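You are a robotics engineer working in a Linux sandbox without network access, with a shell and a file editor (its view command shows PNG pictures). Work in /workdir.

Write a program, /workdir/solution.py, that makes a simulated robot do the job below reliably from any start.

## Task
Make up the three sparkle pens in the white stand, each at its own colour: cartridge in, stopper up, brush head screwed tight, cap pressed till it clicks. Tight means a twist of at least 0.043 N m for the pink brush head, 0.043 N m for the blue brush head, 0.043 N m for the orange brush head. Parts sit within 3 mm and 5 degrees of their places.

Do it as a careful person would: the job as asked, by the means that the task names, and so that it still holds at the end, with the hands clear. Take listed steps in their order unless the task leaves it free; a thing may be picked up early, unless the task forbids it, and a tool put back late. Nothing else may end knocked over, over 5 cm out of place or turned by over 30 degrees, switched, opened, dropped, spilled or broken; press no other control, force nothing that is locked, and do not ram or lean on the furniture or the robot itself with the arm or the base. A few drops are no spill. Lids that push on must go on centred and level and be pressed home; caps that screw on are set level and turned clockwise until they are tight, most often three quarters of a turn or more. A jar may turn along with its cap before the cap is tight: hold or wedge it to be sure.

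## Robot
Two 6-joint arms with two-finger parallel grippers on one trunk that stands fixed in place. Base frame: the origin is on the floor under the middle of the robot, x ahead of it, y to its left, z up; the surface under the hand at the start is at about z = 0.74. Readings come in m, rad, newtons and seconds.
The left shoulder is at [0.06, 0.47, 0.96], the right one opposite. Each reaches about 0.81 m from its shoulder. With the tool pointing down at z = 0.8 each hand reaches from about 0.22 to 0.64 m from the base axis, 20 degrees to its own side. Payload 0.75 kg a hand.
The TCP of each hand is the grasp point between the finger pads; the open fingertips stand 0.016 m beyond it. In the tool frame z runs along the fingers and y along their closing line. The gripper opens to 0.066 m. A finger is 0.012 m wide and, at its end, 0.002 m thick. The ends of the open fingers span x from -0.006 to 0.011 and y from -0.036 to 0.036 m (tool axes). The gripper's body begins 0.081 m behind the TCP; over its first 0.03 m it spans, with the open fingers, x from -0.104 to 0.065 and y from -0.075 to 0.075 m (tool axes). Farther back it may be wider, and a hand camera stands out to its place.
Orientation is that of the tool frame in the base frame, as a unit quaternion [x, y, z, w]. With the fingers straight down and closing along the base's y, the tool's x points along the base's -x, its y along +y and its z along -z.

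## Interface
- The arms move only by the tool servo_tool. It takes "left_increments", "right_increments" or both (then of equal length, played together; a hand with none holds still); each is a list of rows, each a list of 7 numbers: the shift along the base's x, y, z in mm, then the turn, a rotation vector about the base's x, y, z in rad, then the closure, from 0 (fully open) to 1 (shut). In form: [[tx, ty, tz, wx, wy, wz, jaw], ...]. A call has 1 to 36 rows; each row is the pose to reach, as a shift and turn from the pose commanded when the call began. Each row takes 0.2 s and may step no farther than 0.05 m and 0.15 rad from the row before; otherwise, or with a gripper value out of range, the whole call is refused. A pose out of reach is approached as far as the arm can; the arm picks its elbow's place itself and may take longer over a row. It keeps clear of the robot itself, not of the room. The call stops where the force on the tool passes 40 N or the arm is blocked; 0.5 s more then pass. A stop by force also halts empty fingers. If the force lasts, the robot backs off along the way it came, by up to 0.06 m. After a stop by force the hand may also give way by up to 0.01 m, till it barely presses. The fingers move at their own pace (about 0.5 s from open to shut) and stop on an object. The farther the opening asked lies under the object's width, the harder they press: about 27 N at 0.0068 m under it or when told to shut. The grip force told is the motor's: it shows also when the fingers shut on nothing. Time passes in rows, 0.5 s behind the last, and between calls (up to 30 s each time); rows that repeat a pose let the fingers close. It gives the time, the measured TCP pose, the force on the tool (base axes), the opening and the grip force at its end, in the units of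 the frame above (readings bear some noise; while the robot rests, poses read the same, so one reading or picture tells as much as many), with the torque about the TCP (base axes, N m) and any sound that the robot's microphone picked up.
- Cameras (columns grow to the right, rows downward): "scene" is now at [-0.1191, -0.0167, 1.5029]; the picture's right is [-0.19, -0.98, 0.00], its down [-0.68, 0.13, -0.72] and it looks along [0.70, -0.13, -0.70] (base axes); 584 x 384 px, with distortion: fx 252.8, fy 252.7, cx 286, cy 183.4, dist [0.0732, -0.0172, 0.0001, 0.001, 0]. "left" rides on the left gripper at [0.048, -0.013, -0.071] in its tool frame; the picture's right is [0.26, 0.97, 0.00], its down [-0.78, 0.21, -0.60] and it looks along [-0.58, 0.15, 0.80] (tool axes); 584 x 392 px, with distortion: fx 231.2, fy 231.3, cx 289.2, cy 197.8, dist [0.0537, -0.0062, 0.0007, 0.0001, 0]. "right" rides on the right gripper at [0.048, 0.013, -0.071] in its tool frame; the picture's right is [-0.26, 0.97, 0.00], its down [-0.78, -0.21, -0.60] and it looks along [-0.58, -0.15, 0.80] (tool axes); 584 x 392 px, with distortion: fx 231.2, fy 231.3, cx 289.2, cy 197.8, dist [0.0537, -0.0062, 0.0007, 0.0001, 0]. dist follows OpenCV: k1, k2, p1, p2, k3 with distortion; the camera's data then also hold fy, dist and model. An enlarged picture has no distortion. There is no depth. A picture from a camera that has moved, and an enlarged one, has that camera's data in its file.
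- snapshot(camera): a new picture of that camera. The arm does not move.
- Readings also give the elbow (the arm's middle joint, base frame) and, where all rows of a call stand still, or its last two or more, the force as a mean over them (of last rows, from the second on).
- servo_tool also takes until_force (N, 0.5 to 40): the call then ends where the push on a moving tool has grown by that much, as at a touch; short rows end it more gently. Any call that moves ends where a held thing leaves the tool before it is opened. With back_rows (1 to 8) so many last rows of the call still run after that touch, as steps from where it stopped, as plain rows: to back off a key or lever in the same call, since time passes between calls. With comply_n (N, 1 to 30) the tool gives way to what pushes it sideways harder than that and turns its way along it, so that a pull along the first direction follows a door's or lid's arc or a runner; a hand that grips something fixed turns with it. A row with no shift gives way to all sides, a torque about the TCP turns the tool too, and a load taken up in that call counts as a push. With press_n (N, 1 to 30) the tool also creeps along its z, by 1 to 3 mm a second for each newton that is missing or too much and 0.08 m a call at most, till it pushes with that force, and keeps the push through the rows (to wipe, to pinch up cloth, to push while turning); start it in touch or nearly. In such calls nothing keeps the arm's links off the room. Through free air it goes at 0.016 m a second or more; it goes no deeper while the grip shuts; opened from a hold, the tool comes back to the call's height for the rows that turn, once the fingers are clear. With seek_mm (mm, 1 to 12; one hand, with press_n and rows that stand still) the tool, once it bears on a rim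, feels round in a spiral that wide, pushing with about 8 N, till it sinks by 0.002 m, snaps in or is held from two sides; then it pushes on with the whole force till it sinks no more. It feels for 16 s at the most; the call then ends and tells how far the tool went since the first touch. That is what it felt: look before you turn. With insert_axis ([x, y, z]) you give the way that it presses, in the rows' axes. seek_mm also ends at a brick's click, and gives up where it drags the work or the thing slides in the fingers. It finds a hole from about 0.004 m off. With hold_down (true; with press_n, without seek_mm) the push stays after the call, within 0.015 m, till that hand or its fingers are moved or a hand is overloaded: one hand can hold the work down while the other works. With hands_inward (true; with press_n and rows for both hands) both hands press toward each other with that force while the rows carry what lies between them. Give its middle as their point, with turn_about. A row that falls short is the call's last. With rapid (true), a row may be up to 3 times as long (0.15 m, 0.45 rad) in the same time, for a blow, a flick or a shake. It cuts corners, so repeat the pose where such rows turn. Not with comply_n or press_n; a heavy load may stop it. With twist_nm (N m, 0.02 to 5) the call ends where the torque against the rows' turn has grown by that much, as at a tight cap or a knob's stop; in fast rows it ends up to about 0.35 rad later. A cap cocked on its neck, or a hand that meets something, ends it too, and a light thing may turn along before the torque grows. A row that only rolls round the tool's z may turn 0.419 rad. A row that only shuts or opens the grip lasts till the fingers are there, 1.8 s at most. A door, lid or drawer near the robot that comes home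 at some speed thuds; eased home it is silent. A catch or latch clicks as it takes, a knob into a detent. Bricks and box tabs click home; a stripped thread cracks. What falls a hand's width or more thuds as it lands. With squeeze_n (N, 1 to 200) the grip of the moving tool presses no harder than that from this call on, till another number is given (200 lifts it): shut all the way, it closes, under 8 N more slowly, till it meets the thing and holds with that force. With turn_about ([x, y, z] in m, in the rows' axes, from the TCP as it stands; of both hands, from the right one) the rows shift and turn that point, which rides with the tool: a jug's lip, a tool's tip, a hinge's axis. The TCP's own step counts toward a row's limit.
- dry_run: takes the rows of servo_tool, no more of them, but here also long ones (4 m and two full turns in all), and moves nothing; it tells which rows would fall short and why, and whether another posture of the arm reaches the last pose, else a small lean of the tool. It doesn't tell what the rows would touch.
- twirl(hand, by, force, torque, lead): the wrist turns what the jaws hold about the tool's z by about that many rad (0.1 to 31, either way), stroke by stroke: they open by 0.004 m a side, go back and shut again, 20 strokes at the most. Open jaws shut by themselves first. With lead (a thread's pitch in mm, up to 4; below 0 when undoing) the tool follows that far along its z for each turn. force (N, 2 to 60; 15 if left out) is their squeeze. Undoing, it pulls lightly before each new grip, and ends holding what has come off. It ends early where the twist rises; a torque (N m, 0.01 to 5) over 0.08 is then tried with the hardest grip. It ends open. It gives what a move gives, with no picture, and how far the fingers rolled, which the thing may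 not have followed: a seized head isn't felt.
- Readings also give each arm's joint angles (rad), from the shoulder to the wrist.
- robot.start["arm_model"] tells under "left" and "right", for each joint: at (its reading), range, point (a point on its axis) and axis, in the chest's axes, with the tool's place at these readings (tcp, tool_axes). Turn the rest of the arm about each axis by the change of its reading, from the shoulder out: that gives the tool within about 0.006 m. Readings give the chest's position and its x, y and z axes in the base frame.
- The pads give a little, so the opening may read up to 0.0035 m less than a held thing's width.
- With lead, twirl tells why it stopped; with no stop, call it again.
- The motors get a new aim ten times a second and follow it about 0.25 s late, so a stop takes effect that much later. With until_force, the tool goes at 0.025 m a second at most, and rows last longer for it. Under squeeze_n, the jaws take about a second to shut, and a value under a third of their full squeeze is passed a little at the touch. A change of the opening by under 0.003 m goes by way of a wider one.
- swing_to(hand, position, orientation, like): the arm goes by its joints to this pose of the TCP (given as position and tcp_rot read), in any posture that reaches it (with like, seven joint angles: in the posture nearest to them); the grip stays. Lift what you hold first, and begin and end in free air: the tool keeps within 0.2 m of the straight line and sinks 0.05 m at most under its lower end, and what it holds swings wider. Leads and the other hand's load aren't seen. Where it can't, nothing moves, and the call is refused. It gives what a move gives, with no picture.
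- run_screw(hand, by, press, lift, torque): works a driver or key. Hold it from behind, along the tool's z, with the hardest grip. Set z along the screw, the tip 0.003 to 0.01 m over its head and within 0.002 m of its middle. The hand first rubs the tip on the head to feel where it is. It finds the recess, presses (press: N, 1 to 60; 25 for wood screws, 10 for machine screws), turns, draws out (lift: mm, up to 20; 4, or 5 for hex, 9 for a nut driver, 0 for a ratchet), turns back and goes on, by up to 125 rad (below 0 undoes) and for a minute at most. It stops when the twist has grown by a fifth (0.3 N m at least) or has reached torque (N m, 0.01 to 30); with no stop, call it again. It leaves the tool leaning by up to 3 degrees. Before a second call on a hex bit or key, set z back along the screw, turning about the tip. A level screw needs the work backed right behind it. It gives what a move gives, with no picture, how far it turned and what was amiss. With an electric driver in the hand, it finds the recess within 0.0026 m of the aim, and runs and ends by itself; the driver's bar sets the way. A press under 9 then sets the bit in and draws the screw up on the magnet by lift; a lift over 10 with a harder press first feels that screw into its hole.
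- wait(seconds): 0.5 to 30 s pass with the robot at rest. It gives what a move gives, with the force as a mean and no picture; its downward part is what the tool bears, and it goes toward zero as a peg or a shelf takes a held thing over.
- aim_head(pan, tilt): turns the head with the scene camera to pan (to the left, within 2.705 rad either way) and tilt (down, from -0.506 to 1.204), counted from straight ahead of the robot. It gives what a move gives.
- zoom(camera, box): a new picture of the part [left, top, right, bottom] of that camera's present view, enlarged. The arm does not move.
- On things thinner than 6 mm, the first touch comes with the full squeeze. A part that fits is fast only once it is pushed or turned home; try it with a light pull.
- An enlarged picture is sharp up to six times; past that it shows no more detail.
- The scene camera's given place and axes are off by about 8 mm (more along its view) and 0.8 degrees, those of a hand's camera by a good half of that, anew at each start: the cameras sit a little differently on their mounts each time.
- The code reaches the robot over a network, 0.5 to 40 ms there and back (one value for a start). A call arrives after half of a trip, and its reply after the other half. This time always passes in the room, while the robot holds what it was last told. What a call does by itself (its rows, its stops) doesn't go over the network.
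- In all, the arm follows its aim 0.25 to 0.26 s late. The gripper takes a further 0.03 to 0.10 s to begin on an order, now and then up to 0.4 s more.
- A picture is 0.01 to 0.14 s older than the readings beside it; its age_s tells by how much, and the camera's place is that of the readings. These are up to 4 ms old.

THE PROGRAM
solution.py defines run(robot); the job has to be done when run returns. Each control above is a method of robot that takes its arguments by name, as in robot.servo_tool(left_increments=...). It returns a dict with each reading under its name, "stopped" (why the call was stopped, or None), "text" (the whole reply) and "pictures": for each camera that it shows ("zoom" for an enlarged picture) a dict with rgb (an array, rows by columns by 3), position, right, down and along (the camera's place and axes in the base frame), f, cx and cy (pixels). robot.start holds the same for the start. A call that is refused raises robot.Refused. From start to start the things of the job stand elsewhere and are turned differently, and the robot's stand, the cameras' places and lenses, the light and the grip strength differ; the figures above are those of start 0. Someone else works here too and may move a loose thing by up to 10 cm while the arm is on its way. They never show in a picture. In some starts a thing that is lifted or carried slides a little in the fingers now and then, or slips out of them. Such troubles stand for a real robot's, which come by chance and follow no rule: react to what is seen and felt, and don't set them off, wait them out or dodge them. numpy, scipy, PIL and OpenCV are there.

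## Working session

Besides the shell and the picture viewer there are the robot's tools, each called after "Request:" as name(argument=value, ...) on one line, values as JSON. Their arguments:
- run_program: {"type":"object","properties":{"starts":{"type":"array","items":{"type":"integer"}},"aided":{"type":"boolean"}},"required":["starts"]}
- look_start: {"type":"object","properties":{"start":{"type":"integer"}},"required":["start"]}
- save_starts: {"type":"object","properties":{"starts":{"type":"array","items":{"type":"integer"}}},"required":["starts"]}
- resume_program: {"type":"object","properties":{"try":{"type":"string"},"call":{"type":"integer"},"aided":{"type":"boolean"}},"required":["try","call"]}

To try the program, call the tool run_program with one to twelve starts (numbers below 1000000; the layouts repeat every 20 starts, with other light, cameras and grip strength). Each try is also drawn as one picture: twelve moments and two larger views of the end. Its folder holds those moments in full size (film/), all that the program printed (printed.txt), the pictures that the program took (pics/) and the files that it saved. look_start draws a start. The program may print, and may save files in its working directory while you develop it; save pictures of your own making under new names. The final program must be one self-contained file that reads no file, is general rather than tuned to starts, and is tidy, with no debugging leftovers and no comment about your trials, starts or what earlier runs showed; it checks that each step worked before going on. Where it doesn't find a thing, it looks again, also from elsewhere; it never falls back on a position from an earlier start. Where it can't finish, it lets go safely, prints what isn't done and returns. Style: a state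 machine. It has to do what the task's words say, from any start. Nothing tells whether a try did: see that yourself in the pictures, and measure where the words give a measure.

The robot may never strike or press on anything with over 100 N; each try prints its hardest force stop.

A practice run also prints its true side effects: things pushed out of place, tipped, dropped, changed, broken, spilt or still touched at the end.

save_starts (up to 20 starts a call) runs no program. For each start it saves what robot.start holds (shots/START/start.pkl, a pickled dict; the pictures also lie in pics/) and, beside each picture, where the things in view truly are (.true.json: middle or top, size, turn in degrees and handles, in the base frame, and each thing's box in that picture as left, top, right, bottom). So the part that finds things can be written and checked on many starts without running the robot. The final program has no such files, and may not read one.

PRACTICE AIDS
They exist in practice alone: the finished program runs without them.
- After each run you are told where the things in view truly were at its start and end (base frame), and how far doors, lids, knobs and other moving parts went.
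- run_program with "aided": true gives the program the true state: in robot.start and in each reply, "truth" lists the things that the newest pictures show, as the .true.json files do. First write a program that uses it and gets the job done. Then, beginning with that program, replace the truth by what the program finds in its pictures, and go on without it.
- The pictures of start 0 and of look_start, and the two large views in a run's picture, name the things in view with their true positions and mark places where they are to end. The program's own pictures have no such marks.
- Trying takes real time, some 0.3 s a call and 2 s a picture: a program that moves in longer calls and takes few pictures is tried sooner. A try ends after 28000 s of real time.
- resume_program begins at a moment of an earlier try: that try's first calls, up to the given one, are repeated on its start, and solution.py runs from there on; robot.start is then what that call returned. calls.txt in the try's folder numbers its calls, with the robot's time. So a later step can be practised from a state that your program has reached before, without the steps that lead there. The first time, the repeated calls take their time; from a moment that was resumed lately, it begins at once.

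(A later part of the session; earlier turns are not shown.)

Request:
run_program(starts=[1,4,5,9,11,15,18,13], aided=true)

```text
start 1: the program crashed; ended at 8 s after 4 calls; force stops 0; side effects: none; picture: runs/022_start1/film.png
truly, at the start (base frame, m): pink pen barrel middle [0.47, 0.33, 0.797], turned -90.0 degrees; pink ink cartridge middle [0.34, 0.275, 0.793], turned -90.0 degrees; blue pen barrel middle [0.47, 0.275, 0.797], turned -76.0 degrees; blue ink cartridge middle [0.34, 0.385, 0.793], turned -90.0 degrees; orange pen barrel middle [0.47, 0.385, 0.797], turned -110.0 degrees; orange ink cartridge middle [0.34, 0.33, 0.793], turned -90.0 degrees; pink brush head middle [0.563, -0.177, 0.776], turned -168.0 degrees; pink brush cap middle [0.373, -0.111, 0.77], turned -152.0 degrees; blue brush head middle [0.517, -0.059, 0.776], turned -88.0 degrees; blue brush cap middle [0.365, -0.187, 0.77], turned -94.0 degrees; orange brush head middle [0.564, -0.119, 0.776], turned -32.0 degrees; orange brush cap middle [0.314, -0.071, 0.77], turned -104.0 degrees; pen stand middle [0.44, 0.12, 0.767], turned -90.0 degrees; black project board middle [0.4, 0.12, 0.756], turned -90.0 degrees; sparkle pen leaflet middle [0.706, 0.202, 0.873], turned -82.0 degrees
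truly, at the end (base frame, m): pink pen barrel middle [0.47, 0.33, 0.797], turned -90.0 degrees; pink ink cartridge middle [0.34, 0.275, 0.793], turned -90.0 degrees; blue pen barrel middle [0.47, 0.275, 0.797], turned -76.0 degrees; blue ink cartridge middle [0.34, 0.385, 0.793], turned -90.0 degrees; orange pen barrel middle [0.47, 0.385, 0.797], turned -110.0 degrees; orange ink cartridge middle [0.34, 0.33, 0.793], turned -90.0 degrees; pink brush head middle [0.563, -0.177, 0.776], turned -168.0 degrees; pink brush cap middle [0.373, -0.111, 0.77], turned -152.0 degrees; blue brush head middle [0.517, -0.059, 0.776], turned -88.0 degrees; blue brush cap middle [0.365, -0.187, 0.77], turned -94.0 degrees; orange brush head middle [0.564, -0.119, 0.776], turned -32.0 degrees; orange brush cap middle [0.314, -0.071, 0.77], turned -104.0 degrees; red mailer right inner wall middle [0.36, 0.622, 0.741], turned to 0.0 degrees (shut 90.0, open 0.0); red mailer right wall top middle [0.36, 0.654, 0.741], turned to 0.0 degrees (shut 90.0, open 0.0); address label middle [0.526, 0.56, 0.815], turned -90.0 degrees; red mailer right front ear middle [0.275, 0.695, 0.741], turned to -0.0 degrees (shut 90.0, open 0.0)
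truly, parts that move: red mailer right inner wall turns from 90 (shut) to 0 (open) degrees: 0 at the start, 0 to 0 on the way, 0 at the end; red mailer right wall top turns from 90 (shut) to 0 (open) degrees: 0 at the start, 0 to 0 on the way, 0 at the end; red mailer right front ear turns from 90 (shut) to 0 (open) degrees: -0 at the start, -0 to -0 on the way, -0 at the end
Traceback (most recent call last):
  File "solution.py", line 469, in run
    r=robot.snapshot(camera='scene'); v=keep('scene',r,'scene'); S=[np.array(t['centre']) for t in r['truth'] if t['name']=='pen stand'][0]
                                                                   ~~~~~~~~~~~~~~~~~~~~~~~~~~~~~~~~~~~~~~~~~~~~~~~~~~~~~~~~~~~~~~~~~~~~~^^^
IndexError: list index out of range

start 4: the program crashed; ended at 8 s after 4 calls; force stops 0; side effects: none; picture: runs/022_start4/film.png
truly, at the start (base frame, m): pink pen barrel middle [0.52, 0.13, 0.797], turned -90.0 degrees; pink ink cartridge middle [0.39, 0.075, 0.793], turned -90.0 degrees; blue pen barrel middle [0.52, 0.075, 0.797], turned -76.0 degrees; blue ink cartridge middle [0.39, 0.185, 0.793], turned -90.0 degrees; orange pen barrel middle [0.52, 0.185, 0.797], turned -110.0 degrees; orange ink cartridge middle [0.39, 0.13, 0.793], turned -90.0 degrees; pink brush head middle [0.545, -0.374, 0.776], turned 127.0 degrees; pink brush cap middle [0.43, -0.255, 0.77], turned 110.0 degrees; blue brush head middle [0.546, -0.169, 0.776], turned 111.0 degrees; blue brush cap middle [0.44, -0.355, 0.77], turned 104.0 degrees; orange brush head middle [0.556, -0.328, 0.776], turned -72.0 degrees; orange brush cap middle [0.402, -0.209, 0.77], turned 152.0 degrees; black project board middle [0.45, -0.08,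 0.756], turned -90.0 degrees; pen stand middle [0.49, -0.08, 0.767], turned -90.0 degrees; address label middle [0.576, 0.36, 0.815], turned -90.0 degrees; red mailer right inner wall middle [0.41, 0.422, 0.741], turned to 0.0 degrees (shut 90.0, open 0.0)
truly, at the end (base frame, m): pink pen barrel middle [0.52, 0.13, 0.797], turned -90.0 degrees; pink ink cartridge middle [0.39, 0.075, 0.793], turned -90.0 degrees; blue pen barrel middle [0.52, 0.075, 0.797], turned -76.0 degrees; blue ink cartridge middle [0.39, 0.185, 0.793], turned -90.0 degrees; orange pen barrel middle [0.52, 0.185, 0.797], turned -110.0 degrees; orange ink cartridge middle [0.39, 0.13, 0.793], turned -90.0 degrees; pink brush head middle [0.545, -0.374, 0.776], turned 127.0 degrees; pink brush cap middle [0.43, -0.255, 0.77], turned 110.0 degrees; blue brush head middle [0.546, -0.169, 0.776], turned 111.0 degrees; blue brush cap middle [0.44, -0.355, 0.77], turned 104.0 degrees; orange brush head middle [0.556, -0.328, 0.776], turned -72.0 degrees; orange brush cap middle [0.402, -0.209, 0.77], turned 152.0 degrees; red mailer right front ear middle [0.325, 0.495, 0.741], turned to -0.0 degrees (shut 90.0, open 0.0); red mailer front wall middle [0.324, 0.61, 0.741], turned to 0.0 degrees (shut 90.0, open 0.0); red mailer right outer wall middle [0.41, 0.487, 0.741], turned to -0.0 degrees (shut 90.0, open 0.0); red mailer right wall top middle [0.41, 0.454, 0.741], turned to 0.0 degrees (shut 90.0, open 0.0)
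truly, parts that move: red mailer right inner wall turns from 90 (shut) to 0 (open) degrees: 0 at the start, 0 to 0 on the way, 0 at the end; red mailer right front ear turns from 90 (shut) to 0 (open) degrees: -0 at the start, -0 to -0 on the way, -0 at the end; red mailer front wall turns from 90 (shut) to 0 (open) degrees: 0 at the start, 0 to 0 on the way, 0 at the end; red mailer right outer wall turns from 90 (shut) to 0 (open) degrees: -0 at the start, -0 to -0 on the way, -0 at the end; red mailer right wall top turns from 90 (shut) to 0 (open) degrees: 0 at the start, 0 to 0 on the way, 0 at the end
Traceback (most recent call last):
  File "solution.py", line 469, in run
    r=robot.snapshot(camera='scene'); v=keep('scene',r,'scene'); S=[np.array(t['centre']) for t in r['truth'] if t['name']=='pen stand'][0]
                                                                   ~~~~~~~~~~~~~~~~~~~~~~~~~~~~~~~~~~~~~~~~~~~~~~~~~~~~~~~~~~~~~~~~~~~~~^^^
IndexError: list index out of range

start 5: the program ran to its end; ended at 21 s after 17 calls; force stops 0; side effects: none; picture: runs/022_start5/film.png
truly, at the start (base frame, m): pink pen barrel middle [0.42, 0.13, 0.797], turned -90.0 degrees; pink ink cartridge middle [0.29, 0.075, 0.793], turned -90.0 degrees; blue pen barrel middle [0.42, 0.075, 0.797], turned -76.0 degrees; blue ink cartridge middle [0.29, 0.185, 0.793], turned -90.0 degrees; orange pen barrel middle [0.42, 0.185, 0.797], turned -110.0 degrees; orange ink cartridge middle [0.29, 0.13, 0.793], turned -90.0 degrees; pink brush head middle [0.477, -0.355, 0.776], turned 136.0 degrees; pink brush cap middle [0.27, -0.291, 0.77], turned 16.0 degrees; blue brush head middle [0.331, -0.275, 0.776], turned -102.0 degrees; blue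 brush cap middle [0.277, -0.383, 0.77], turned -153.0 degrees; orange brush head middle [0.377, -0.317, 0.776], turned -45.0 degrees; orange brush cap middle [0.315, -0.17, 0.77], turned 36.0 degrees; pen stand middle [0.39, -0.08, 0.767], turned -90.0 degrees; black project board middle [0.35, -0.08, 0.756], turned -90.0 degrees; sparkle pen leaflet middle [0.683, -0.001, 0.873], turned -79.0 degrees; address label middle [0.476, 0.36, 0.815], turned -90.0 degrees
truly, at the end (base frame, m): pink pen barrel middle [0.42, 0.13, 0.797], turned -90.0 degrees; pink ink cartridge middle [0.29, 0.075, 0.793], turned -90.0 degrees; blue pen barrel middle [0.42, 0.075, 0.797], turned -76.0 degrees; blue ink cartridge middle [0.29, 0.185, 0.793], turned -90.0 degrees; orange pen barrel middle [0.42, 0.185, 0.797], turned -110.0 degrees; orange ink cartridge middle [0.29, 0.13, 0.793], turned -90.0 degrees; pink brush head middle [0.477, -0.355, 0.776], turned 136.0 degrees; pink brush cap middle [0.27, -0.291, 0.77], turned 16.0 degrees; blue brush head middle [0.331, -0.275, 0.776], turned -102.0 degrees; blue brush cap middle [0.277, -0.383, 0.77], turned -153.0 degrees; orange brush head middle [0.377, -0.317, 0.776], turned -45.0 degrees; orange brush cap middle [0.315, -0.17, 0.77], turned 36.0 degrees; red mailer right front ear middle [0.225, 0.495, 0.741], turned to -0.0 degrees (shut 90.0, open 0.0); red mailer right outer wall middle [0.31, 0.487, 0.741], turned to -0.0 degrees (shut 90.0, open 0.0); red mailer right wall top middle [0.31, 0.454, 0.741], turned to 0.0 degrees (shut 90.0, open 0.0); red mailer right inner wall middle [0.31, 0.422, 0.741], turned to 0.0 degrees (shut 90.0, open 0.0)
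truly, parts that move: red mailer right front ear turns from 90 (shut) to 0 (open) degrees: -0 at the start, -0 to -0 on the way, -0 at the end; red mailer right outer wall turns from 90 (shut) to 0 (open) degrees: -0 at the start, -0 to -0 on the way, -0 at the end; red mailer right wall top turns from 90 (shut) to 0 (open) degrees: 0 at the start, 0 to 0 on the way, 0 at the end; red mailer right inner wall turns from 90 (shut) to 0 (open) degrees: 0 at the start, 0 to 0 on the way, 0 at the end

start 9: the program crashed; ended at 7 s after 4 calls; force stops 0; side effects: none; picture: runs/022_start9/film.png
truly, at the start (base frame, m): pink pen barrel middle [0.57, 0.23, 0.797], turned -90.0 degrees; pink ink cartridge middle [0.44, 0.175, 0.793], turned -90.0 degrees; blue pen barrel middle [0.57, 0.175, 0.797], turned -76.0 degrees; blue ink cartridge middle [0.44, 0.285, 0.793], turned -90.0 degrees; orange pen barrel middle [0.57, 0.285, 0.797], turned -110.0 degrees; orange ink cartridge middle [0.44, 0.23, 0.793], turned -90.0 degrees; pink brush head middle [0.506, -0.301, 0.776], turned 30.0 degrees; pink brush cap middle [0.44, -0.19, 0.77], turned -90.0 degrees; blue brush head middle [0.481, -0.168, 0.776], turned -115.0 degrees; blue brush cap middle [0.377, -0.279, 0.77], turned -180.0 degrees; orange brush head middle [0.592, -0.21, 0.776], turned 103.0 degrees; orange brush cap middle [0.383, -0.109, 0.77], turned 103.0 degrees; red mailer front wall middle [0.374, 0.71, 0.741], turned to 0.0 degrees (shut 90.0, open 0.0); red mailer left front ear middle [0.375, 0.825, 0.741], turned to -0.0 degrees (shut 90.0, open 0.0); red mailer right front ear middle [0.375, 0.595, 0.741], turned to -0.0 degrees (shut 90.0, open 0.0); red mailer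 middle [0.46, 0.71, 0.741], turned -90.0 degrees
truly, at the end (base frame, m): pink pen barrel middle [0.57, 0.23, 0.797], turned -90.0 degrees; pink ink cartridge middle [0.44, 0.175, 0.793], turned -90.0 degrees; blue pen barrel middle [0.57, 0.175, 0.797], turned -76.0 degrees; blue ink cartridge middle [0.44, 0.285, 0.793], turned -90.0 degrees; orange pen barrel middle [0.57, 0.285, 0.797], turned -110.0 degrees; orange ink cartridge middle [0.44, 0.23, 0.793], turned -90.0 degrees; pink brush head middle [0.506, -0.301, 0.776], turned 30.0 degrees; pink brush cap middle [0.44, -0.19, 0.77], turned -90.0 degrees; blue brush head middle [0.481, -0.168, 0.776], turned -115.0 degrees; blue brush cap middle [0.377, -0.279, 0.77], turned -180.0 degrees; orange brush head middle [0.592, -0.21, 0.776], turned 103.0 degrees; orange brush cap middle [0.383, -0.109, 0.77], turned 103.0 degrees; red mailer right front ear middle [0.375, 0.595, 0.741], turned to -0.0 degrees (shut 90.0, open 0.0); red mailer right inner wall middle [0.46, 0.522, 0.741], turned to 0.0 degrees (shut 90.0, open 0.0); red mailer right wall top middle [0.46, 0.554, 0.741], turned to 0.0 degrees (shut 90.0, open 0.0); red mailer right outer wall middle [0.46, 0.587, 0.741], turned to -0.0 degrees (shut 90.0, open 0.0)
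truly, parts that move: red mailer front wall turns from 90 (shut) to 0 (open) degrees: 0 at the start, 0 to 0 on the way, 0 at the end; red mailer left front ear turns from 90 (shut) to 0 (open) degrees: -0 at the start, -0 to -0 on the way, -0 at the end; red mailer right front ear turns from 90 (shut) to 0 (open) degrees: -0 at the start, -0 to -0 on the way, -0 at the end; red mailer right inner wall turns from 90 (shut) to 0 (open) degrees: 0 at the start, 0 to 0 on the way, 0 at the end; red mailer right wall top turns from 90 (shut) to 0 (open) degrees: 0 at the start, 0 to 0 on the way, 0 at the end; red mailer right outer wall turns from 90 (shut) to 0 (open) degrees: -0 at the start, -0 to -0 on the way, -0 at the end
Traceback (most recent call last):
  File "solution.py", line 469, in run
    r=robot.snapshot(camera='scene'); v=keep('scene',r,'scene'); S=[np.array(t['centre']) for t in r['truth'] if t['name']=='pen stand'][0]
                                                                   ~~~~~~~~~~~~~~~~~~~~~~~~~~~~~~~~~~~~~~~~~~~~~~~~~~~~~~~~~~~~~~~~~~~~~^^^
IndexError: list index out of range

start 11: the program crashed; ended at 8 s after 4 calls; force stops 0; side effects: none; picture: runs/022_start11/film.png
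truly, at the start (base frame, m): pink pen barrel middle [0.52, 0.28, 0.797], turned -90.0 degrees; pink ink cartridge middle [0.39, 0.225, 0.793], turned -90.0 degrees; blue pen barrel middle [0.52, 0.225, 0.797], turned -76.0 degrees; blue ink cartridge middle [0.39, 0.335, 0.793], turned -90.0 degrees; orange pen barrel middle [0.52, 0.335, 0.797], turned -110.0 degrees; orange ink cartridge middle [0.39, 0.28, 0.793], turned -90.0 degrees; pink brush head middle [0.472, -0.168, 0.776], turned 51.0 degrees; pink brush cap middle [0.34, -0.117, 0.77], turned 15.0 degrees; blue brush head middle [0.551, 0.03, 0.776], turned -16.0 degrees; blue brush cap middle [0.391, -0.163, 0.77], turned 113.0 degrees; orange brush head middle [0.558, -0.126, 0.776], turned -121.0 degrees; orange brush cap middle [0.42, 0.027, 0.77], turned 60.0 degrees; pen stand middle [0.49, 0.07, 0.767], turned -90.0 degrees; black project board middle [0.45, 0.07, 0.756], turned -90.0 degrees; address label middle [0.576, 0.51, 0.815], turned -90.0 degrees; label feeder middle [0.616, 0.51, 0.777], turned -90.0 degrees
truly, at the end (base frame, m): pink pen barrel middle [0.52, 0.28, 0.797], turned -90.0 degrees; pink ink cartridge middle [0.39, 0.225, 0.793], turned -90.0 degrees; blue pen barrel middle [0.52, 0.225, 0.797], turned -76.0 degrees; blue ink cartridge middle [0.39, 0.335, 0.793], turned -90.0 degrees; orange pen barrel middle [0.52, 0.335, 0.797], turned -110.0 degrees; orange ink cartridge middle [0.39, 0.28, 0.793], turned -90.0 degrees; pink brush head middle [0.472, -0.168, 0.776], turned 51.0 degrees; pink brush cap middle [0.34, -0.117, 0.77], turned 15.0 degrees; blue brush head middle [0.551, 0.03, 0.776], turned -16.0 degrees; blue brush cap middle [0.391, -0.163,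 0.77], turned 113.0 degrees; orange brush head middle [0.558, -0.126, 0.776], turned -121.0 degrees; orange brush cap middle [0.42, 0.027, 0.77], turned 60.0 degrees; red mailer right front ear middle [0.325, 0.645, 0.741], turned to -0.0 degrees (shut 90.0, open 0.0); red mailer right inner wall middle [0.41, 0.572, 0.741], turned to 0.0 degrees (shut 90.0, open 0.0); red mailer right wall top middle [0.41, 0.604, 0.741], turned to 0.0 degrees (shut 90.0, open 0.0); red mailer right outer wall middle [0.41, 0.637, 0.741], turned to -0.0 degrees (shut 90.0, open 0.0)
truly, parts that move: red mailer right front ear turns from 90 (shut) to 0 (open) degrees: -0 at the start, -0 to -0 on the way, -0 at the end; red mailer right inner wall turns from 90 (shut) to 0 (open) degrees: 0 at the start, 0 to 0 on the way, 0 at the end; red mailer right wall top turns from 90 (shut) to 0 (open) degrees: 0 at the start, 0 to 0 on the way, 0 at the end; red mailer right outer wall turns from 90 (shut) to 0 (open) degrees: -0 at the start, -0 to -0 on the way, -0 at the end
Traceback (most recent call last):
  File "solution.py", line 469, in run
    r=robot.snapshot(camera='scene'); v=keep('scene',r,'scene'); S=[np.array(t['centre']) for t in r['truth'] if t['name']=='pen stand'][0]
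                                                                   ~~~~~~~~~~~~~~~~~~~~~~~~~~~~~~~~~~~~~~~~~~~~~~~~~~~~~~~~~~~~~~~~~~~~~^^^
IndexError: list index out of range

start 15: the program crashed; ended at 7 s after 4 calls; force stops 0; side effects: none; picture: runs/022_start15/film.png
truly, at the start (base frame, m): pink pen barrel middle [0.42, 0.13, 0.797], turned -90.0 degrees; pink ink cartridge middle [0.29, 0.075, 0.793], turned -90.0 degrees; blue pen barrel middle [0.42, 0.075, 0.797], turned -76.0 degrees; blue ink cartridge middle [0.29, 0.185, 0.793], turned -90.0 degrees; orange pen barrel middle [0.42, 0.185, 0.797], turned -110.0 degrees; orange ink cartridge middle [0.29, 0.13, 0.793], turned -90.0 degrees; pink brush head middle [0.441, -0.478, 0.749], turned 163.0 degrees; pink brush cap middle [0.324, -0.311, 0.77], turned -147.0 degrees; blue brush head middle [0.475, -0.256, 0.776], turned -115.0 degrees; blue brush cap middle [0.291, -0.383, 0.77], turned 165.0 degrees; orange brush head middle [0.462, -0.334, 0.776], turned 148.0 degrees; orange brush cap middle [0.322, -0.19, 0.77], turned 94.0 degrees; pen stand middle [0.39, -0.08, 0.767], turned -90.0 degrees; black project board middle [0.35, -0.08, 0.756], turned -90.0 degrees; sparkle pen leaflet middle [0.663, -0.049, 0.873], turned -92.0 degrees
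truly, at the end (base frame, m): pink pen barrel middle [0.42, 0.13, 0.797], turned -90.0 degrees; pink ink cartridge middle [0.29, 0.075, 0.793], turned -90.0 degrees; blue pen barrel middle [0.42, 0.075, 0.797], turned -76.0 degrees; blue ink cartridge middle [0.29, 0.185, 0.793], turned -90.0 degrees; orange pen barrel middle [0.42, 0.185, 0.797], turned -110.0 degrees; orange ink cartridge middle [0.29, 0.13, 0.793], turned -90.0 degrees; pink brush head middle [0.441, -0.478, 0.749], turned 163.0 degrees; pink brush cap middle [0.324, -0.311, 0.77], turned -147.0 degrees; blue brush head middle [0.475, -0.256, 0.776], turned -115.0 degrees; blue brush cap middle [0.291, -0.383, 0.77], turned 165.0 degrees; orange brush head middle [0.462, -0.334, 0.776], turned 148.0 degrees; orange brush cap middle [0.322, -0.19, 0.77], turned 94.0 degrees; red mailer right front ear middle [0.225, 0.495, 0.741], turned to -0.0 degrees (shut 90.0, open 0.0); red mailer right outer wall middle [0.31, 0.487, 0.741], turned to -0.0 degrees (shut 90.0, open 0.0); red mailer right wall top middle [0.31, 0.454, 0.741], turned to 0.0 degrees (shut 90.0, open 0.0); red mailer right inner wall middle [0.31, 0.422, 0.741], turned to 0.0 degrees (shut 90.0, open 0.0)
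truly, parts that move: red mailer right front ear turns from 90 (shut) to 0 (open) degrees: -0 at the start, -0 to -0 on the way, -0 at the end; red mailer right outer wall turns from 90 (shut) to 0 (open) degrees: -0 at the start, -0 to -0 on the way, -0 at the end; red mailer right wall top turns from 90 (shut) to 0 (open) degrees: 0 at the start, 0 to 0 on the way, 0 at the end; red mailer right inner wall turns from 90 (shut) to 0 (open) degrees: 0 at the start, 0 to 0 on the way, 0 at the end
Traceback (most recent call last):
  File "solution.py", line 469, in run
    r=robot.snapshot(camera='scene'); v=keep('scene',r,'scene'); S=[np.array(t['centre']) for t in r['truth'] if t['name']=='pen stand'][0]
                                                                   ~~~~~~~~~~~~~~~~~~~~~~~~~~~~~~~~~~~~~~~~~~~~~~~~~~~~~~~~~~~~~~~~~~~~~^^^
IndexError: list index out of range

start 18: the program crashed; ended at 7 s after 4 calls; force stops 0; side effects: none; picture: runs/022_start18/film.png
truly, at the start (base frame, m): pink pen barrel middle [0.47, 0.23, 0.797], turned -90.0 degrees; pink ink cartridge middle [0.34, 0.175, 0.793], turned -90.0 degrees; blue pen barrel middle [0.47, 0.175, 0.797], turned -76.0 degrees; blue ink cartridge middle [0.34, 0.285, 0.793], turned -90.0 degrees; orange pen barrel middle [0.47, 0.285, 0.797], turned -110.0 degrees; orange ink cartridge middle [0.34, 0.23, 0.793], turned -90.0 degrees; pink brush head middle [0.518, -0.229, 0.776], turned -174.0 degrees; pink brush cap middle [0.414, -0.17, 0.77], turned -127.0 degrees; blue brush head middle [0.455, -0.088, 0.776], turned -32.0 degrees; blue brush cap middle [0.42, -0.207, 0.77], turned 57.0 degrees; orange brush head middle [0.596, -0.158, 0.749], turned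 91.0 degrees; orange brush cap middle [0.37, -0.13, 0.77], turned 38.0 degrees; pen stand middle [0.44, 0.02, 0.767], turned -90.0 degrees; black project board middle [0.4, 0.02, 0.756], turned -90.0 degrees; address label middle [0.526, 0.46, 0.815], turned -90.0 degrees
truly, at the end (base frame, m): pink pen barrel middle [0.47, 0.23, 0.797], turned -90.0 degrees; pink ink cartridge middle [0.34, 0.175, 0.793], turned -90.0 degrees; blue pen barrel middle [0.47, 0.175, 0.797], turned -76.0 degrees; blue ink cartridge middle [0.34, 0.285, 0.793], turned -90.0 degrees; orange pen barrel middle [0.47, 0.285, 0.797], turned -110.0 degrees; orange ink cartridge middle [0.34, 0.23, 0.793], turned -90.0 degrees; pink brush head middle [0.518, -0.229, 0.776], turned -174.0 degrees; pink brush cap middle [0.414, -0.17, 0.77], turned -127.0 degrees; blue brush head middle [0.455, -0.088, 0.776], turned -32.0 degrees; blue brush cap middle [0.42, -0.207, 0.77], turned 57.0 degrees; orange brush head middle [0.596, -0.158, 0.749], turned 91.0 degrees; orange brush cap middle [0.37, -0.13, 0.77], turned 38.0 degrees; red mailer right front ear middle [0.275, 0.595, 0.741], turned to -0.0 degrees (shut 90.0, open 0.0); red mailer right inner wall middle [0.36, 0.522, 0.741], turned to 0.0 degrees (shut 90.0, open 0.0); red mailer right wall top middle [0.36, 0.554, 0.741], turned to 0.0 degrees (shut 90.0, open 0.0); red mailer right outer wall middle [0.36, 0.587, 0.741], turned to -0.0 degrees (shut 90.0, open 0.0)
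truly, parts that move: red mailer right front ear turns from 90 (shut) to 0 (open) degrees: -0 at the start, -0 to -0 on the way, -0 at the end; red mailer right inner wall turns from 90 (shut) to 0 (open) degrees: 0 at the start, 0 to 0 on the way, 0 at the end; red mailer right wall top turns from 90 (shut) to 0 (open) degrees: 0 at the start, 0 to 0 on the way, 0 at the end; red mailer right outer wall turns from 90 (shut) to 0 (open) degrees: -0 at the start, -0 to -0 on the way, -0 at the end
Traceback (most recent call last):
  File "solution.py", line 469, in run
    r=robot.snapshot(camera='scene'); v=keep('scene',r,'scene'); S=[np.array(t['centre']) for t in r['truth'] if t['name']=='pen stand'][0]
                                                                   ~~~~~~~~~~~~~~~~~~~~~~~~~~~~~~~~~~~~~~~~~~~~~~~~~~~~~~~~~~~~~~~~~~~~~^^^
IndexError: list index out of range

start 13: the program crashed; ended at 8 s after 4 calls; force stops 0; side effects: none; picture: runs/022_start13/film.png
truly, at the start (base frame, m): pink pen barrel middle [0.47, 0.28, 0.797], turned -90.0 degrees; pink ink cartridge middle [0.34, 0.225, 0.793], turned -90.0 degrees; blue pen barrel middle [0.47, 0.225, 0.797], turned -76.0 degrees; blue ink cartridge middle [0.34, 0.335, 0.793], turned -90.0 degrees; orange pen barrel middle [0.47, 0.335, 0.797], turned -110.0 degrees; orange ink cartridge middle [0.34, 0.28, 0.793], turned -90.0 degrees; pink brush head middle [0.54, -0.185, 0.776], turned 24.0 degrees; pink brush cap middle [0.317, -0.118, 0.77], turned 48.0 degrees; blue brush head middle [0.39, -0.071, 0.776], turned -151.0 degrees; blue brush cap middle [0.291, -0.191, 0.77], turned 27.0 degrees; orange brush head middle [0.445, -0.123, 0.776], turned -109.0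 degrees; orange brush cap middle [0.372, -0.027, 0.77], turned 49.0 degrees; pen stand middle [0.44, 0.07, 0.767], turned -90.0 degrees; black project board middle [0.4, 0.07, 0.756], turned -90.0 degrees; address label middle [0.525, 0.51, 0.815], turned -90.0 degrees; sparkle pen leaflet middle [0.707, 0.067, 0.873], turned -82.0 degrees
truly, at the end (base frame, m): pink pen barrel middle [0.47, 0.28, 0.797], turned -90.0 degrees; pink ink cartridge middle [0.34, 0.225, 0.793], turned -90.0 degrees; blue pen barrel middle [0.47, 0.225, 0.797], turned -76.0 degrees; blue ink cartridge middle [0.34, 0.335, 0.793], turned -90.0 degrees; orange pen barrel middle [0.47, 0.335, 0.797], turned -110.0 degrees; orange ink cartridge middle [0.34, 0.28, 0.793], turned -90.0 degrees; pink brush head middle [0.54, -0.185, 0.776], turned 24.0 degrees; pink brush cap middle [0.317, -0.118, 0.77], turned 48.0 degrees; blue brush head middle [0.39, -0.071, 0.776], turned -151.0 degrees; blue brush cap middle [0.291, -0.191, 0.77], turned 27.0 degrees; orange brush head middle [0.445, -0.123, 0.776], turned -109.0 degrees; orange brush cap middle [0.372, -0.027, 0.77], turned 49.0 degrees; red mailer right inner wall middle [0.36, 0.572, 0.741], turned to 0.0 degrees (shut 90.0, open 0.0); red mailer right front ear middle [0.275, 0.645, 0.741], turned to -0.0 degrees (shut 90.0, open 0.0); red mailer right wall top middle [0.36, 0.604, 0.741], turned to 0.0 degrees (shut 90.0, open 0.0); red mailer right outer wall middle [0.36, 0.637, 0.741], turned to -0.0 degrees (shut 90.0, open 0.0)
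truly, parts that move: red mailer right inner wall turns from 90 (shut) to 0 (open) degrees: 0 at the start, 0 to 0 on the way, 0 at the end; red mailer right front ear turns from 90 (shut) to 0 (open) degrees: -0 at the start, -0 to -0 on the way, -0 at the end; red mailer right wall top turns from 90 (shut) to 0 (open) degrees: 0 at the start, 0 to 0 on the way, 0 at the end; red mailer right outer wall turns from 90 (shut) to 0 (open) degrees: -0 at the start, -0 to -0 on the way, -0 at the end
Traceback (most recent call last):
  File "solution.py", line 469, in run
    r=robot.snapshot(camera='scene'); v=keep('scene',r,'scene'); S=[np.array(t['centre']) for t in r['truth'] if t['name']=='pen stand'][0]
                                                                   ~~~~~~~~~~~~~~~~~~~~~~~~~~~~~~~~~~~~~~~~~~~~~~~~~~~~~~~~~~~~~~~~~~~~~^^^
IndexError: list index out of range
```

```bash
cd /workdir; ls; ls src dev runs; wc -l src/*.py dev/*.py; cat src/a_geom.py
```

```text
dev
mont.py
pics
runs
shots
solution.py
src
start0
t1.py
t2.py
t3.py
t4.py
t5.py
t6.py
t7.py
t8.py
tab.py
v
dev:
arm.py
base.py
cam.py
e1.py
e10.py
e11.py
e12.py
e13.py
e14.py
e15.py
e2.py
e3.py
e4.py
e5.py
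e6.py
e7.py
e8.py
e9.py
grid.py
h.py
kin.py
off.py
plot.py

runs:
002_start1
003_start0
004_start0
005_start2
006_start2
007_start2
008_start2
009_start2
010_start2
011_start0
012_start0
013_start0
014_start0
015_start0
016_start0
017_start0
018_start0
019_start0
020_start0
021_start0
022_start1
022_start11
022_start13
022_start15
022_start18
022_start4
022_start5
022_start9

src:
a_geom.py
b_arm.py
  201 src/a_geom.py
  178 src/b_arm.py
   35 dev/arm.py
   30 dev/base.py
   31 dev/cam.py
   21 dev/e1.py
   23 dev/e10.py
   20 dev/e11.py
   18 dev/e12.py
   13 dev/e13.py
   14 dev/e14.py
   16 dev/e15.py
   27 dev/e2.py
   17 dev/e3.py
   10 dev/e4.py
   12 dev/e5.py
   27 dev/e6.py
   26 dev/e7.py
   10 dev/e8.py
   12 dev/e9.py
   60 dev/grid.py
   82 dev/h.py
   24 dev/kin.py
   46 dev/off.py
   17 dev/plot.py
  970 total
import numpy as np
import cv2
from scipy.spatial.transform import Rotation

MM = 0.001
UP = np.array([0.0, 0.0, 1.0])
BOARD_Z = 0.752            # the board's face; all heights are reckoned from it
GRID = 25.4 * MM           # pitch of the grid printed on the board


# ---------------------------------------------------------------- geometry

def unit(v):
    return v / np.linalg.norm(v, axis=-1, keepdims=True)


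def turn(vector):
    return cv2.Rodrigues(np.asarray(vector, float))[0]


def turn_vector(matrix):
    return Rotation.from_matrix(matrix).as_rotvec()


def pose(rotation=np.eye(3), position=(0, 0, 0)):
    u, _, vt = np.linalg.svd(rotation)
    result = np.eye(4)
    result[:3, :3], result[:3, 3] = u @ vt, position
    return result


def inverse(frame):
    return pose(frame[:3, :3].T, -frame[:3, :3].T @ frame[:3, 3])


def apply(frame, points):
    return np.asarray(points, float) @ frame[:3, :3].T + frame[:3, 3]


def shifted(frame, shift):
    return pose(frame[:3, :3], frame[:3, 3] + shift)


def turned_about(frame, vector, point):
    rotation = turn(vector)
    return pose(rotation @ frame[:3, :3], point + rotation @ (frame[:3, 3] - point))


def gap(target, frame):
    """The shift and the turn, in base axes, that lead from frame to target."""
    return np.r_[target[:3, 3] - frame[:3, 3], turn_vector(target[:3, :3] @ frame[:3, :3].T)]


def moved(frame, step):
    return pose(turn(step[3:]) @ frame[:3, :3], frame[:3, 3] + step[:3])


def tool_pose(point, heading, tilt, in_tool=(0, 0, 0)):
    """Jaws level, fingers leaning tilt degrees from plumb toward heading, in_tool on point."""
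    h, t = np.radians([heading, tilt])
    z = np.array([np.sin(t) * np.cos(h), np.sin(t) * np.sin(h), -np.cos(t)])
    y = np.array([-np.sin(h), np.cos(h), 0.0])
    rotation = np.c_[np.cross(y, z), y, z]
    return pose(rotation, point - rotation @ np.asarray(in_tool, float))


# ---------------------------------------------------------------- cameras

class View:
    """A picture together with the pose of the camera that took it."""

    def __init__(self, picture):
        self.rgb = picture["rgb"]
        self.told = pose(np.c_[picture["right"], picture["down"], picture["along"]], picture["position"])
        self.frame = self.told
        self.f = picture["f"]
        self.matrix = np.array([[self.f, 0, picture["cx"]], [0, picture.get("fy", self.f), picture["cy"]], [0, 0, 1]])
        self.dist = np.array(picture.get("dist", np.zeros(5)), float)

    @property
    def eye(self):
        return self.frame[:3, 3]

    def project(self, points):
        c = (np.asarray(points, float) - self.eye) @ self.frame[:3, :3]
        depth = np.maximum(c[..., 2], 0.3 * np.linalg.norm(c, axis=-1))
        x, y = c[..., 0] / depth, c[..., 1] / depth
        k1, k2, p1, p2 = self.dist[:4]
        r2 = x * x + y * y
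        g = 1 + k1 * r2 + k2 * r2 * r2
        bent = np.stack([x * g + 2 * p1 * x * y + p2 * (r2 + 2 * x * x),
                         y * g + 2 * p2 * x * y + p1 * (r2 + 2 * y * y)], -1)
        return bent * self.matrix.diagonal()[:2] + self.matrix[:2, 2]

    def rays(self, pixels):
        flat = cv2.undistortPoints(np.asarray(pixels, float).reshape(-1, 1, 2), self.matrix, self.dist)[:, 0]
        return unit(np.c_[flat, np.ones(len(flat))] @ self.frame[:3, :3].T)

    def on_level(self, pixels, z):
        rays = self.rays(pixels)
        return self.eye + rays * ((z - self.eye[2]) / np.minimum(rays[:, 2], -1e-3))[:, None]

    def inside(self, pixels, margin=2):
        height, width = self.rgb.shape[:2]
        return ((pixels >= margin) & (pixels <= np.array([width, height]) - 1 - margin)).all(-1)


def sample(image, pixels):
    """The image's values at pixels, an array of any shape that ends in (column, row)."""
    flat = pixels.reshape(-1, 2).astype(np.float32)
    count = len(flat)
    flat = np.r_[flat, np.zeros((-count % 512, 2), np.float32)].reshape(-1, 512, 2)
    values = cv2.remap(image, flat, None, cv2.INTER_LINEAR, borderMode=cv2.BORDER_REPLICATE)
    return values.reshape((-1,) + image.shape[2:])[:count].reshape(pixels.shape[:-1] + image.shape[2:])


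def fine_lines(rgb):
    """Points on thin pale lines that run over an even ground, and the lines' directions there."""
    smooth = cv2.GaussianBlur(np.log(rgb.astype(np.float32).mean(2) + 12), (0, 0), 1.1)
    gy, gx = np.gradient(smooth)
    gxy, gxx = np.gradient(gx)
    gyy = np.gradient(gy, axis=0)
    spread = np.hypot((gxx - gyy) / 2, gxy)
    low, high = (gxx + gyy) / 2 - spread, (gxx + gyy) / 2 + spread
    cos2, sin2 = [cv2.GaussianBlur(a * (low < 0), (0, 0), 2.0) for a in (gxx - gyy, 2 * gxy)]
    angle = np.arctan2(sin2, cos2) / 2 + np.pi / 2
    nx, ny = np.cos(angle), np.sin(angle)
    bend = gxx * nx * nx + 2 * gxy * nx * ny + gyy * ny * ny
    offset = -(gx * nx + gy * ny) / np.minimum(bend, -1e-9)
    window = np.ones((7, 7))
    even = cv2.dilate(smooth, window) - cv2.erode(smooth, window) < 0.55
    keep = even & (bend < -0.004) & (np.abs(offset) < 0.6) & (np.abs(high) < -0.6 * low)
    keep &= smooth < np.log(0.62 * np.percentile(rgb.mean(2), 99) + 12)
    keep[:3] = keep[-3:] = keep[:, :3] = keep[:, -3:] = False
    rows, columns = np.nonzero(keep)
    return np.c_[columns + (offset * nx)[keep], rows + (offset * ny)[keep]], np.c_[-ny[keep], nx[keep]]


def fit_grid(view, board, half_size, rough):
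    """The camera's pose that lays the pictured lines on the board's grid, and the fit's weight matrix.

    A rough fit starts from a pose that may be degrees off, and is right but for whole cells.
    None where too little of the grid shows.
    """
    pixels, along = fine_lines(view.rgb)
    if len(pixels) < 200:
        return None
    to_board = board[:3, :3]
    rays = view.rays(pixels) @ to_board
    planes = unit(np.cross(rays, view.rays(pixels + along) @ to_board))
    eye = apply(inverse(board), view.eye)
    spots = eye - rays * (eye[2] / np.minimum(rays[:, 2], -1e-3))[:, None]
    keep = (rays[:, 2] < -0.2) & (np.abs(spots[:, :2]) < half_size + (0.03 if rough else 0)).all(1)
    rays, planes, rotation = rays[keep], planes[keep], np.eye(3)
    if len(rays) < 200:
        return None
    for scale in (0.15, 0.1, 0.07, 0.05, 0.04, 0.03, 0.03) if rough else ():
        normals = planes @ rotation.T
        lines = np.eye(3)[np.abs(normals[:, :2]).argmin(1)]
        error, slope = (normals * lines).sum(1), np.cross(normals, lines)
        weighted = slope.T / (1 + (error / scale) ** 2) ** 2
        rotation = turn(-np.linalg.solve(weighted @ slope + 0.3 * np.eye(3), weighted @ error)) @ rotation
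    normals = np.abs(planes @ rotation.T)[:, :2]
    keep = normals.min(1) < 0.12
    rays, across = rays[keep], normals[keep].argmax(1)
    index = np.arange(len(rays))
    if len(rays) < 200 or min(across.sum(), (1 - across).sum()) < 40:
        return None
    if rough:
        few, rises, best = index[::len(index) // 700 + 1], np.arange(-30, 31) * MM, (0,)
        for lean in np.radians(np.mgrid[-2:2.1:0.5, -2:2.1:0.5].reshape(2, -1).T):
            trial = turn([*lean, 0]) @ rotation
            leaned = rays[few] @ trial.T
            reach = -leaned[np.arange(len(few)), across[few]] / leaned[:, 2]
            phase = np.exp(2j * np.pi / GRID * (eye[across[few]] + reach * (eye[2] + rises[:, None])))
            sums = np.stack([phase[:, across[few] == k].sum(1) for k in (0, 1)], 1)
            k = np.abs(sums).sum(1).argmax()
            if np.abs(sums[k]).sum() > best[0]:
                best = np.abs(sums[k]).sum(), trial, np.r_[-np.angle(sums[k]) * GRID / (2 * np.pi), rises[k]]
        rotation, eye = best[1], eye + best[2]
    lines = np.eye(3)[1 - across]
    for scale in np.array([6, 4, 3, 2, 1.5, 1, 0.7, 0.5, 0.5, 0.5]):
        seen = rays @ rotation.T
        spots = eye - seen * (eye[2] / seen[:, 2])[:, None]
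        to_line = np.tile([0, 0, -eye[2]], (len(index), 1))
        to_line[index, across] = np.round(spots[index, across] / GRID) * GRID - eye[across]
        normals = np.cross(lines, to_line)
        distance = np.linalg.norm(normals, axis=1, keepdims=True)
        error = (normals / distance * seen).sum(1) * view.f
        slope = np.c_[np.cross(lines, seen), np.cross(seen, normals)] / distance * view.f
        weighted = slope.T / (1 + (error / scale) ** 2) ** 2
        weight = weighted @ slope
        step = -np.linalg.solve(weight + np.diag([1e3] * 3 + [10] * 3), weighted @ error)
        eye, rotation = eye + step[:3], turn(step[3:]) @ rotation
    good = np.abs(error) < 0.8
    if good.mean() < 0.5 or min(good[across == 0].sum(), good[across == 1].sum()) < 40:
        return None
    eye[:2] -= np.round((eye - apply(inverse(board), view.eye))[:2] / GRID) * GRID
    axes = np.kron(np.eye(2), to_board)
    return pose(to_board @ rotation @ to_board.T @ view.frame[:3, :3], apply(board, eye)), axes @ weight @ axes.T
```

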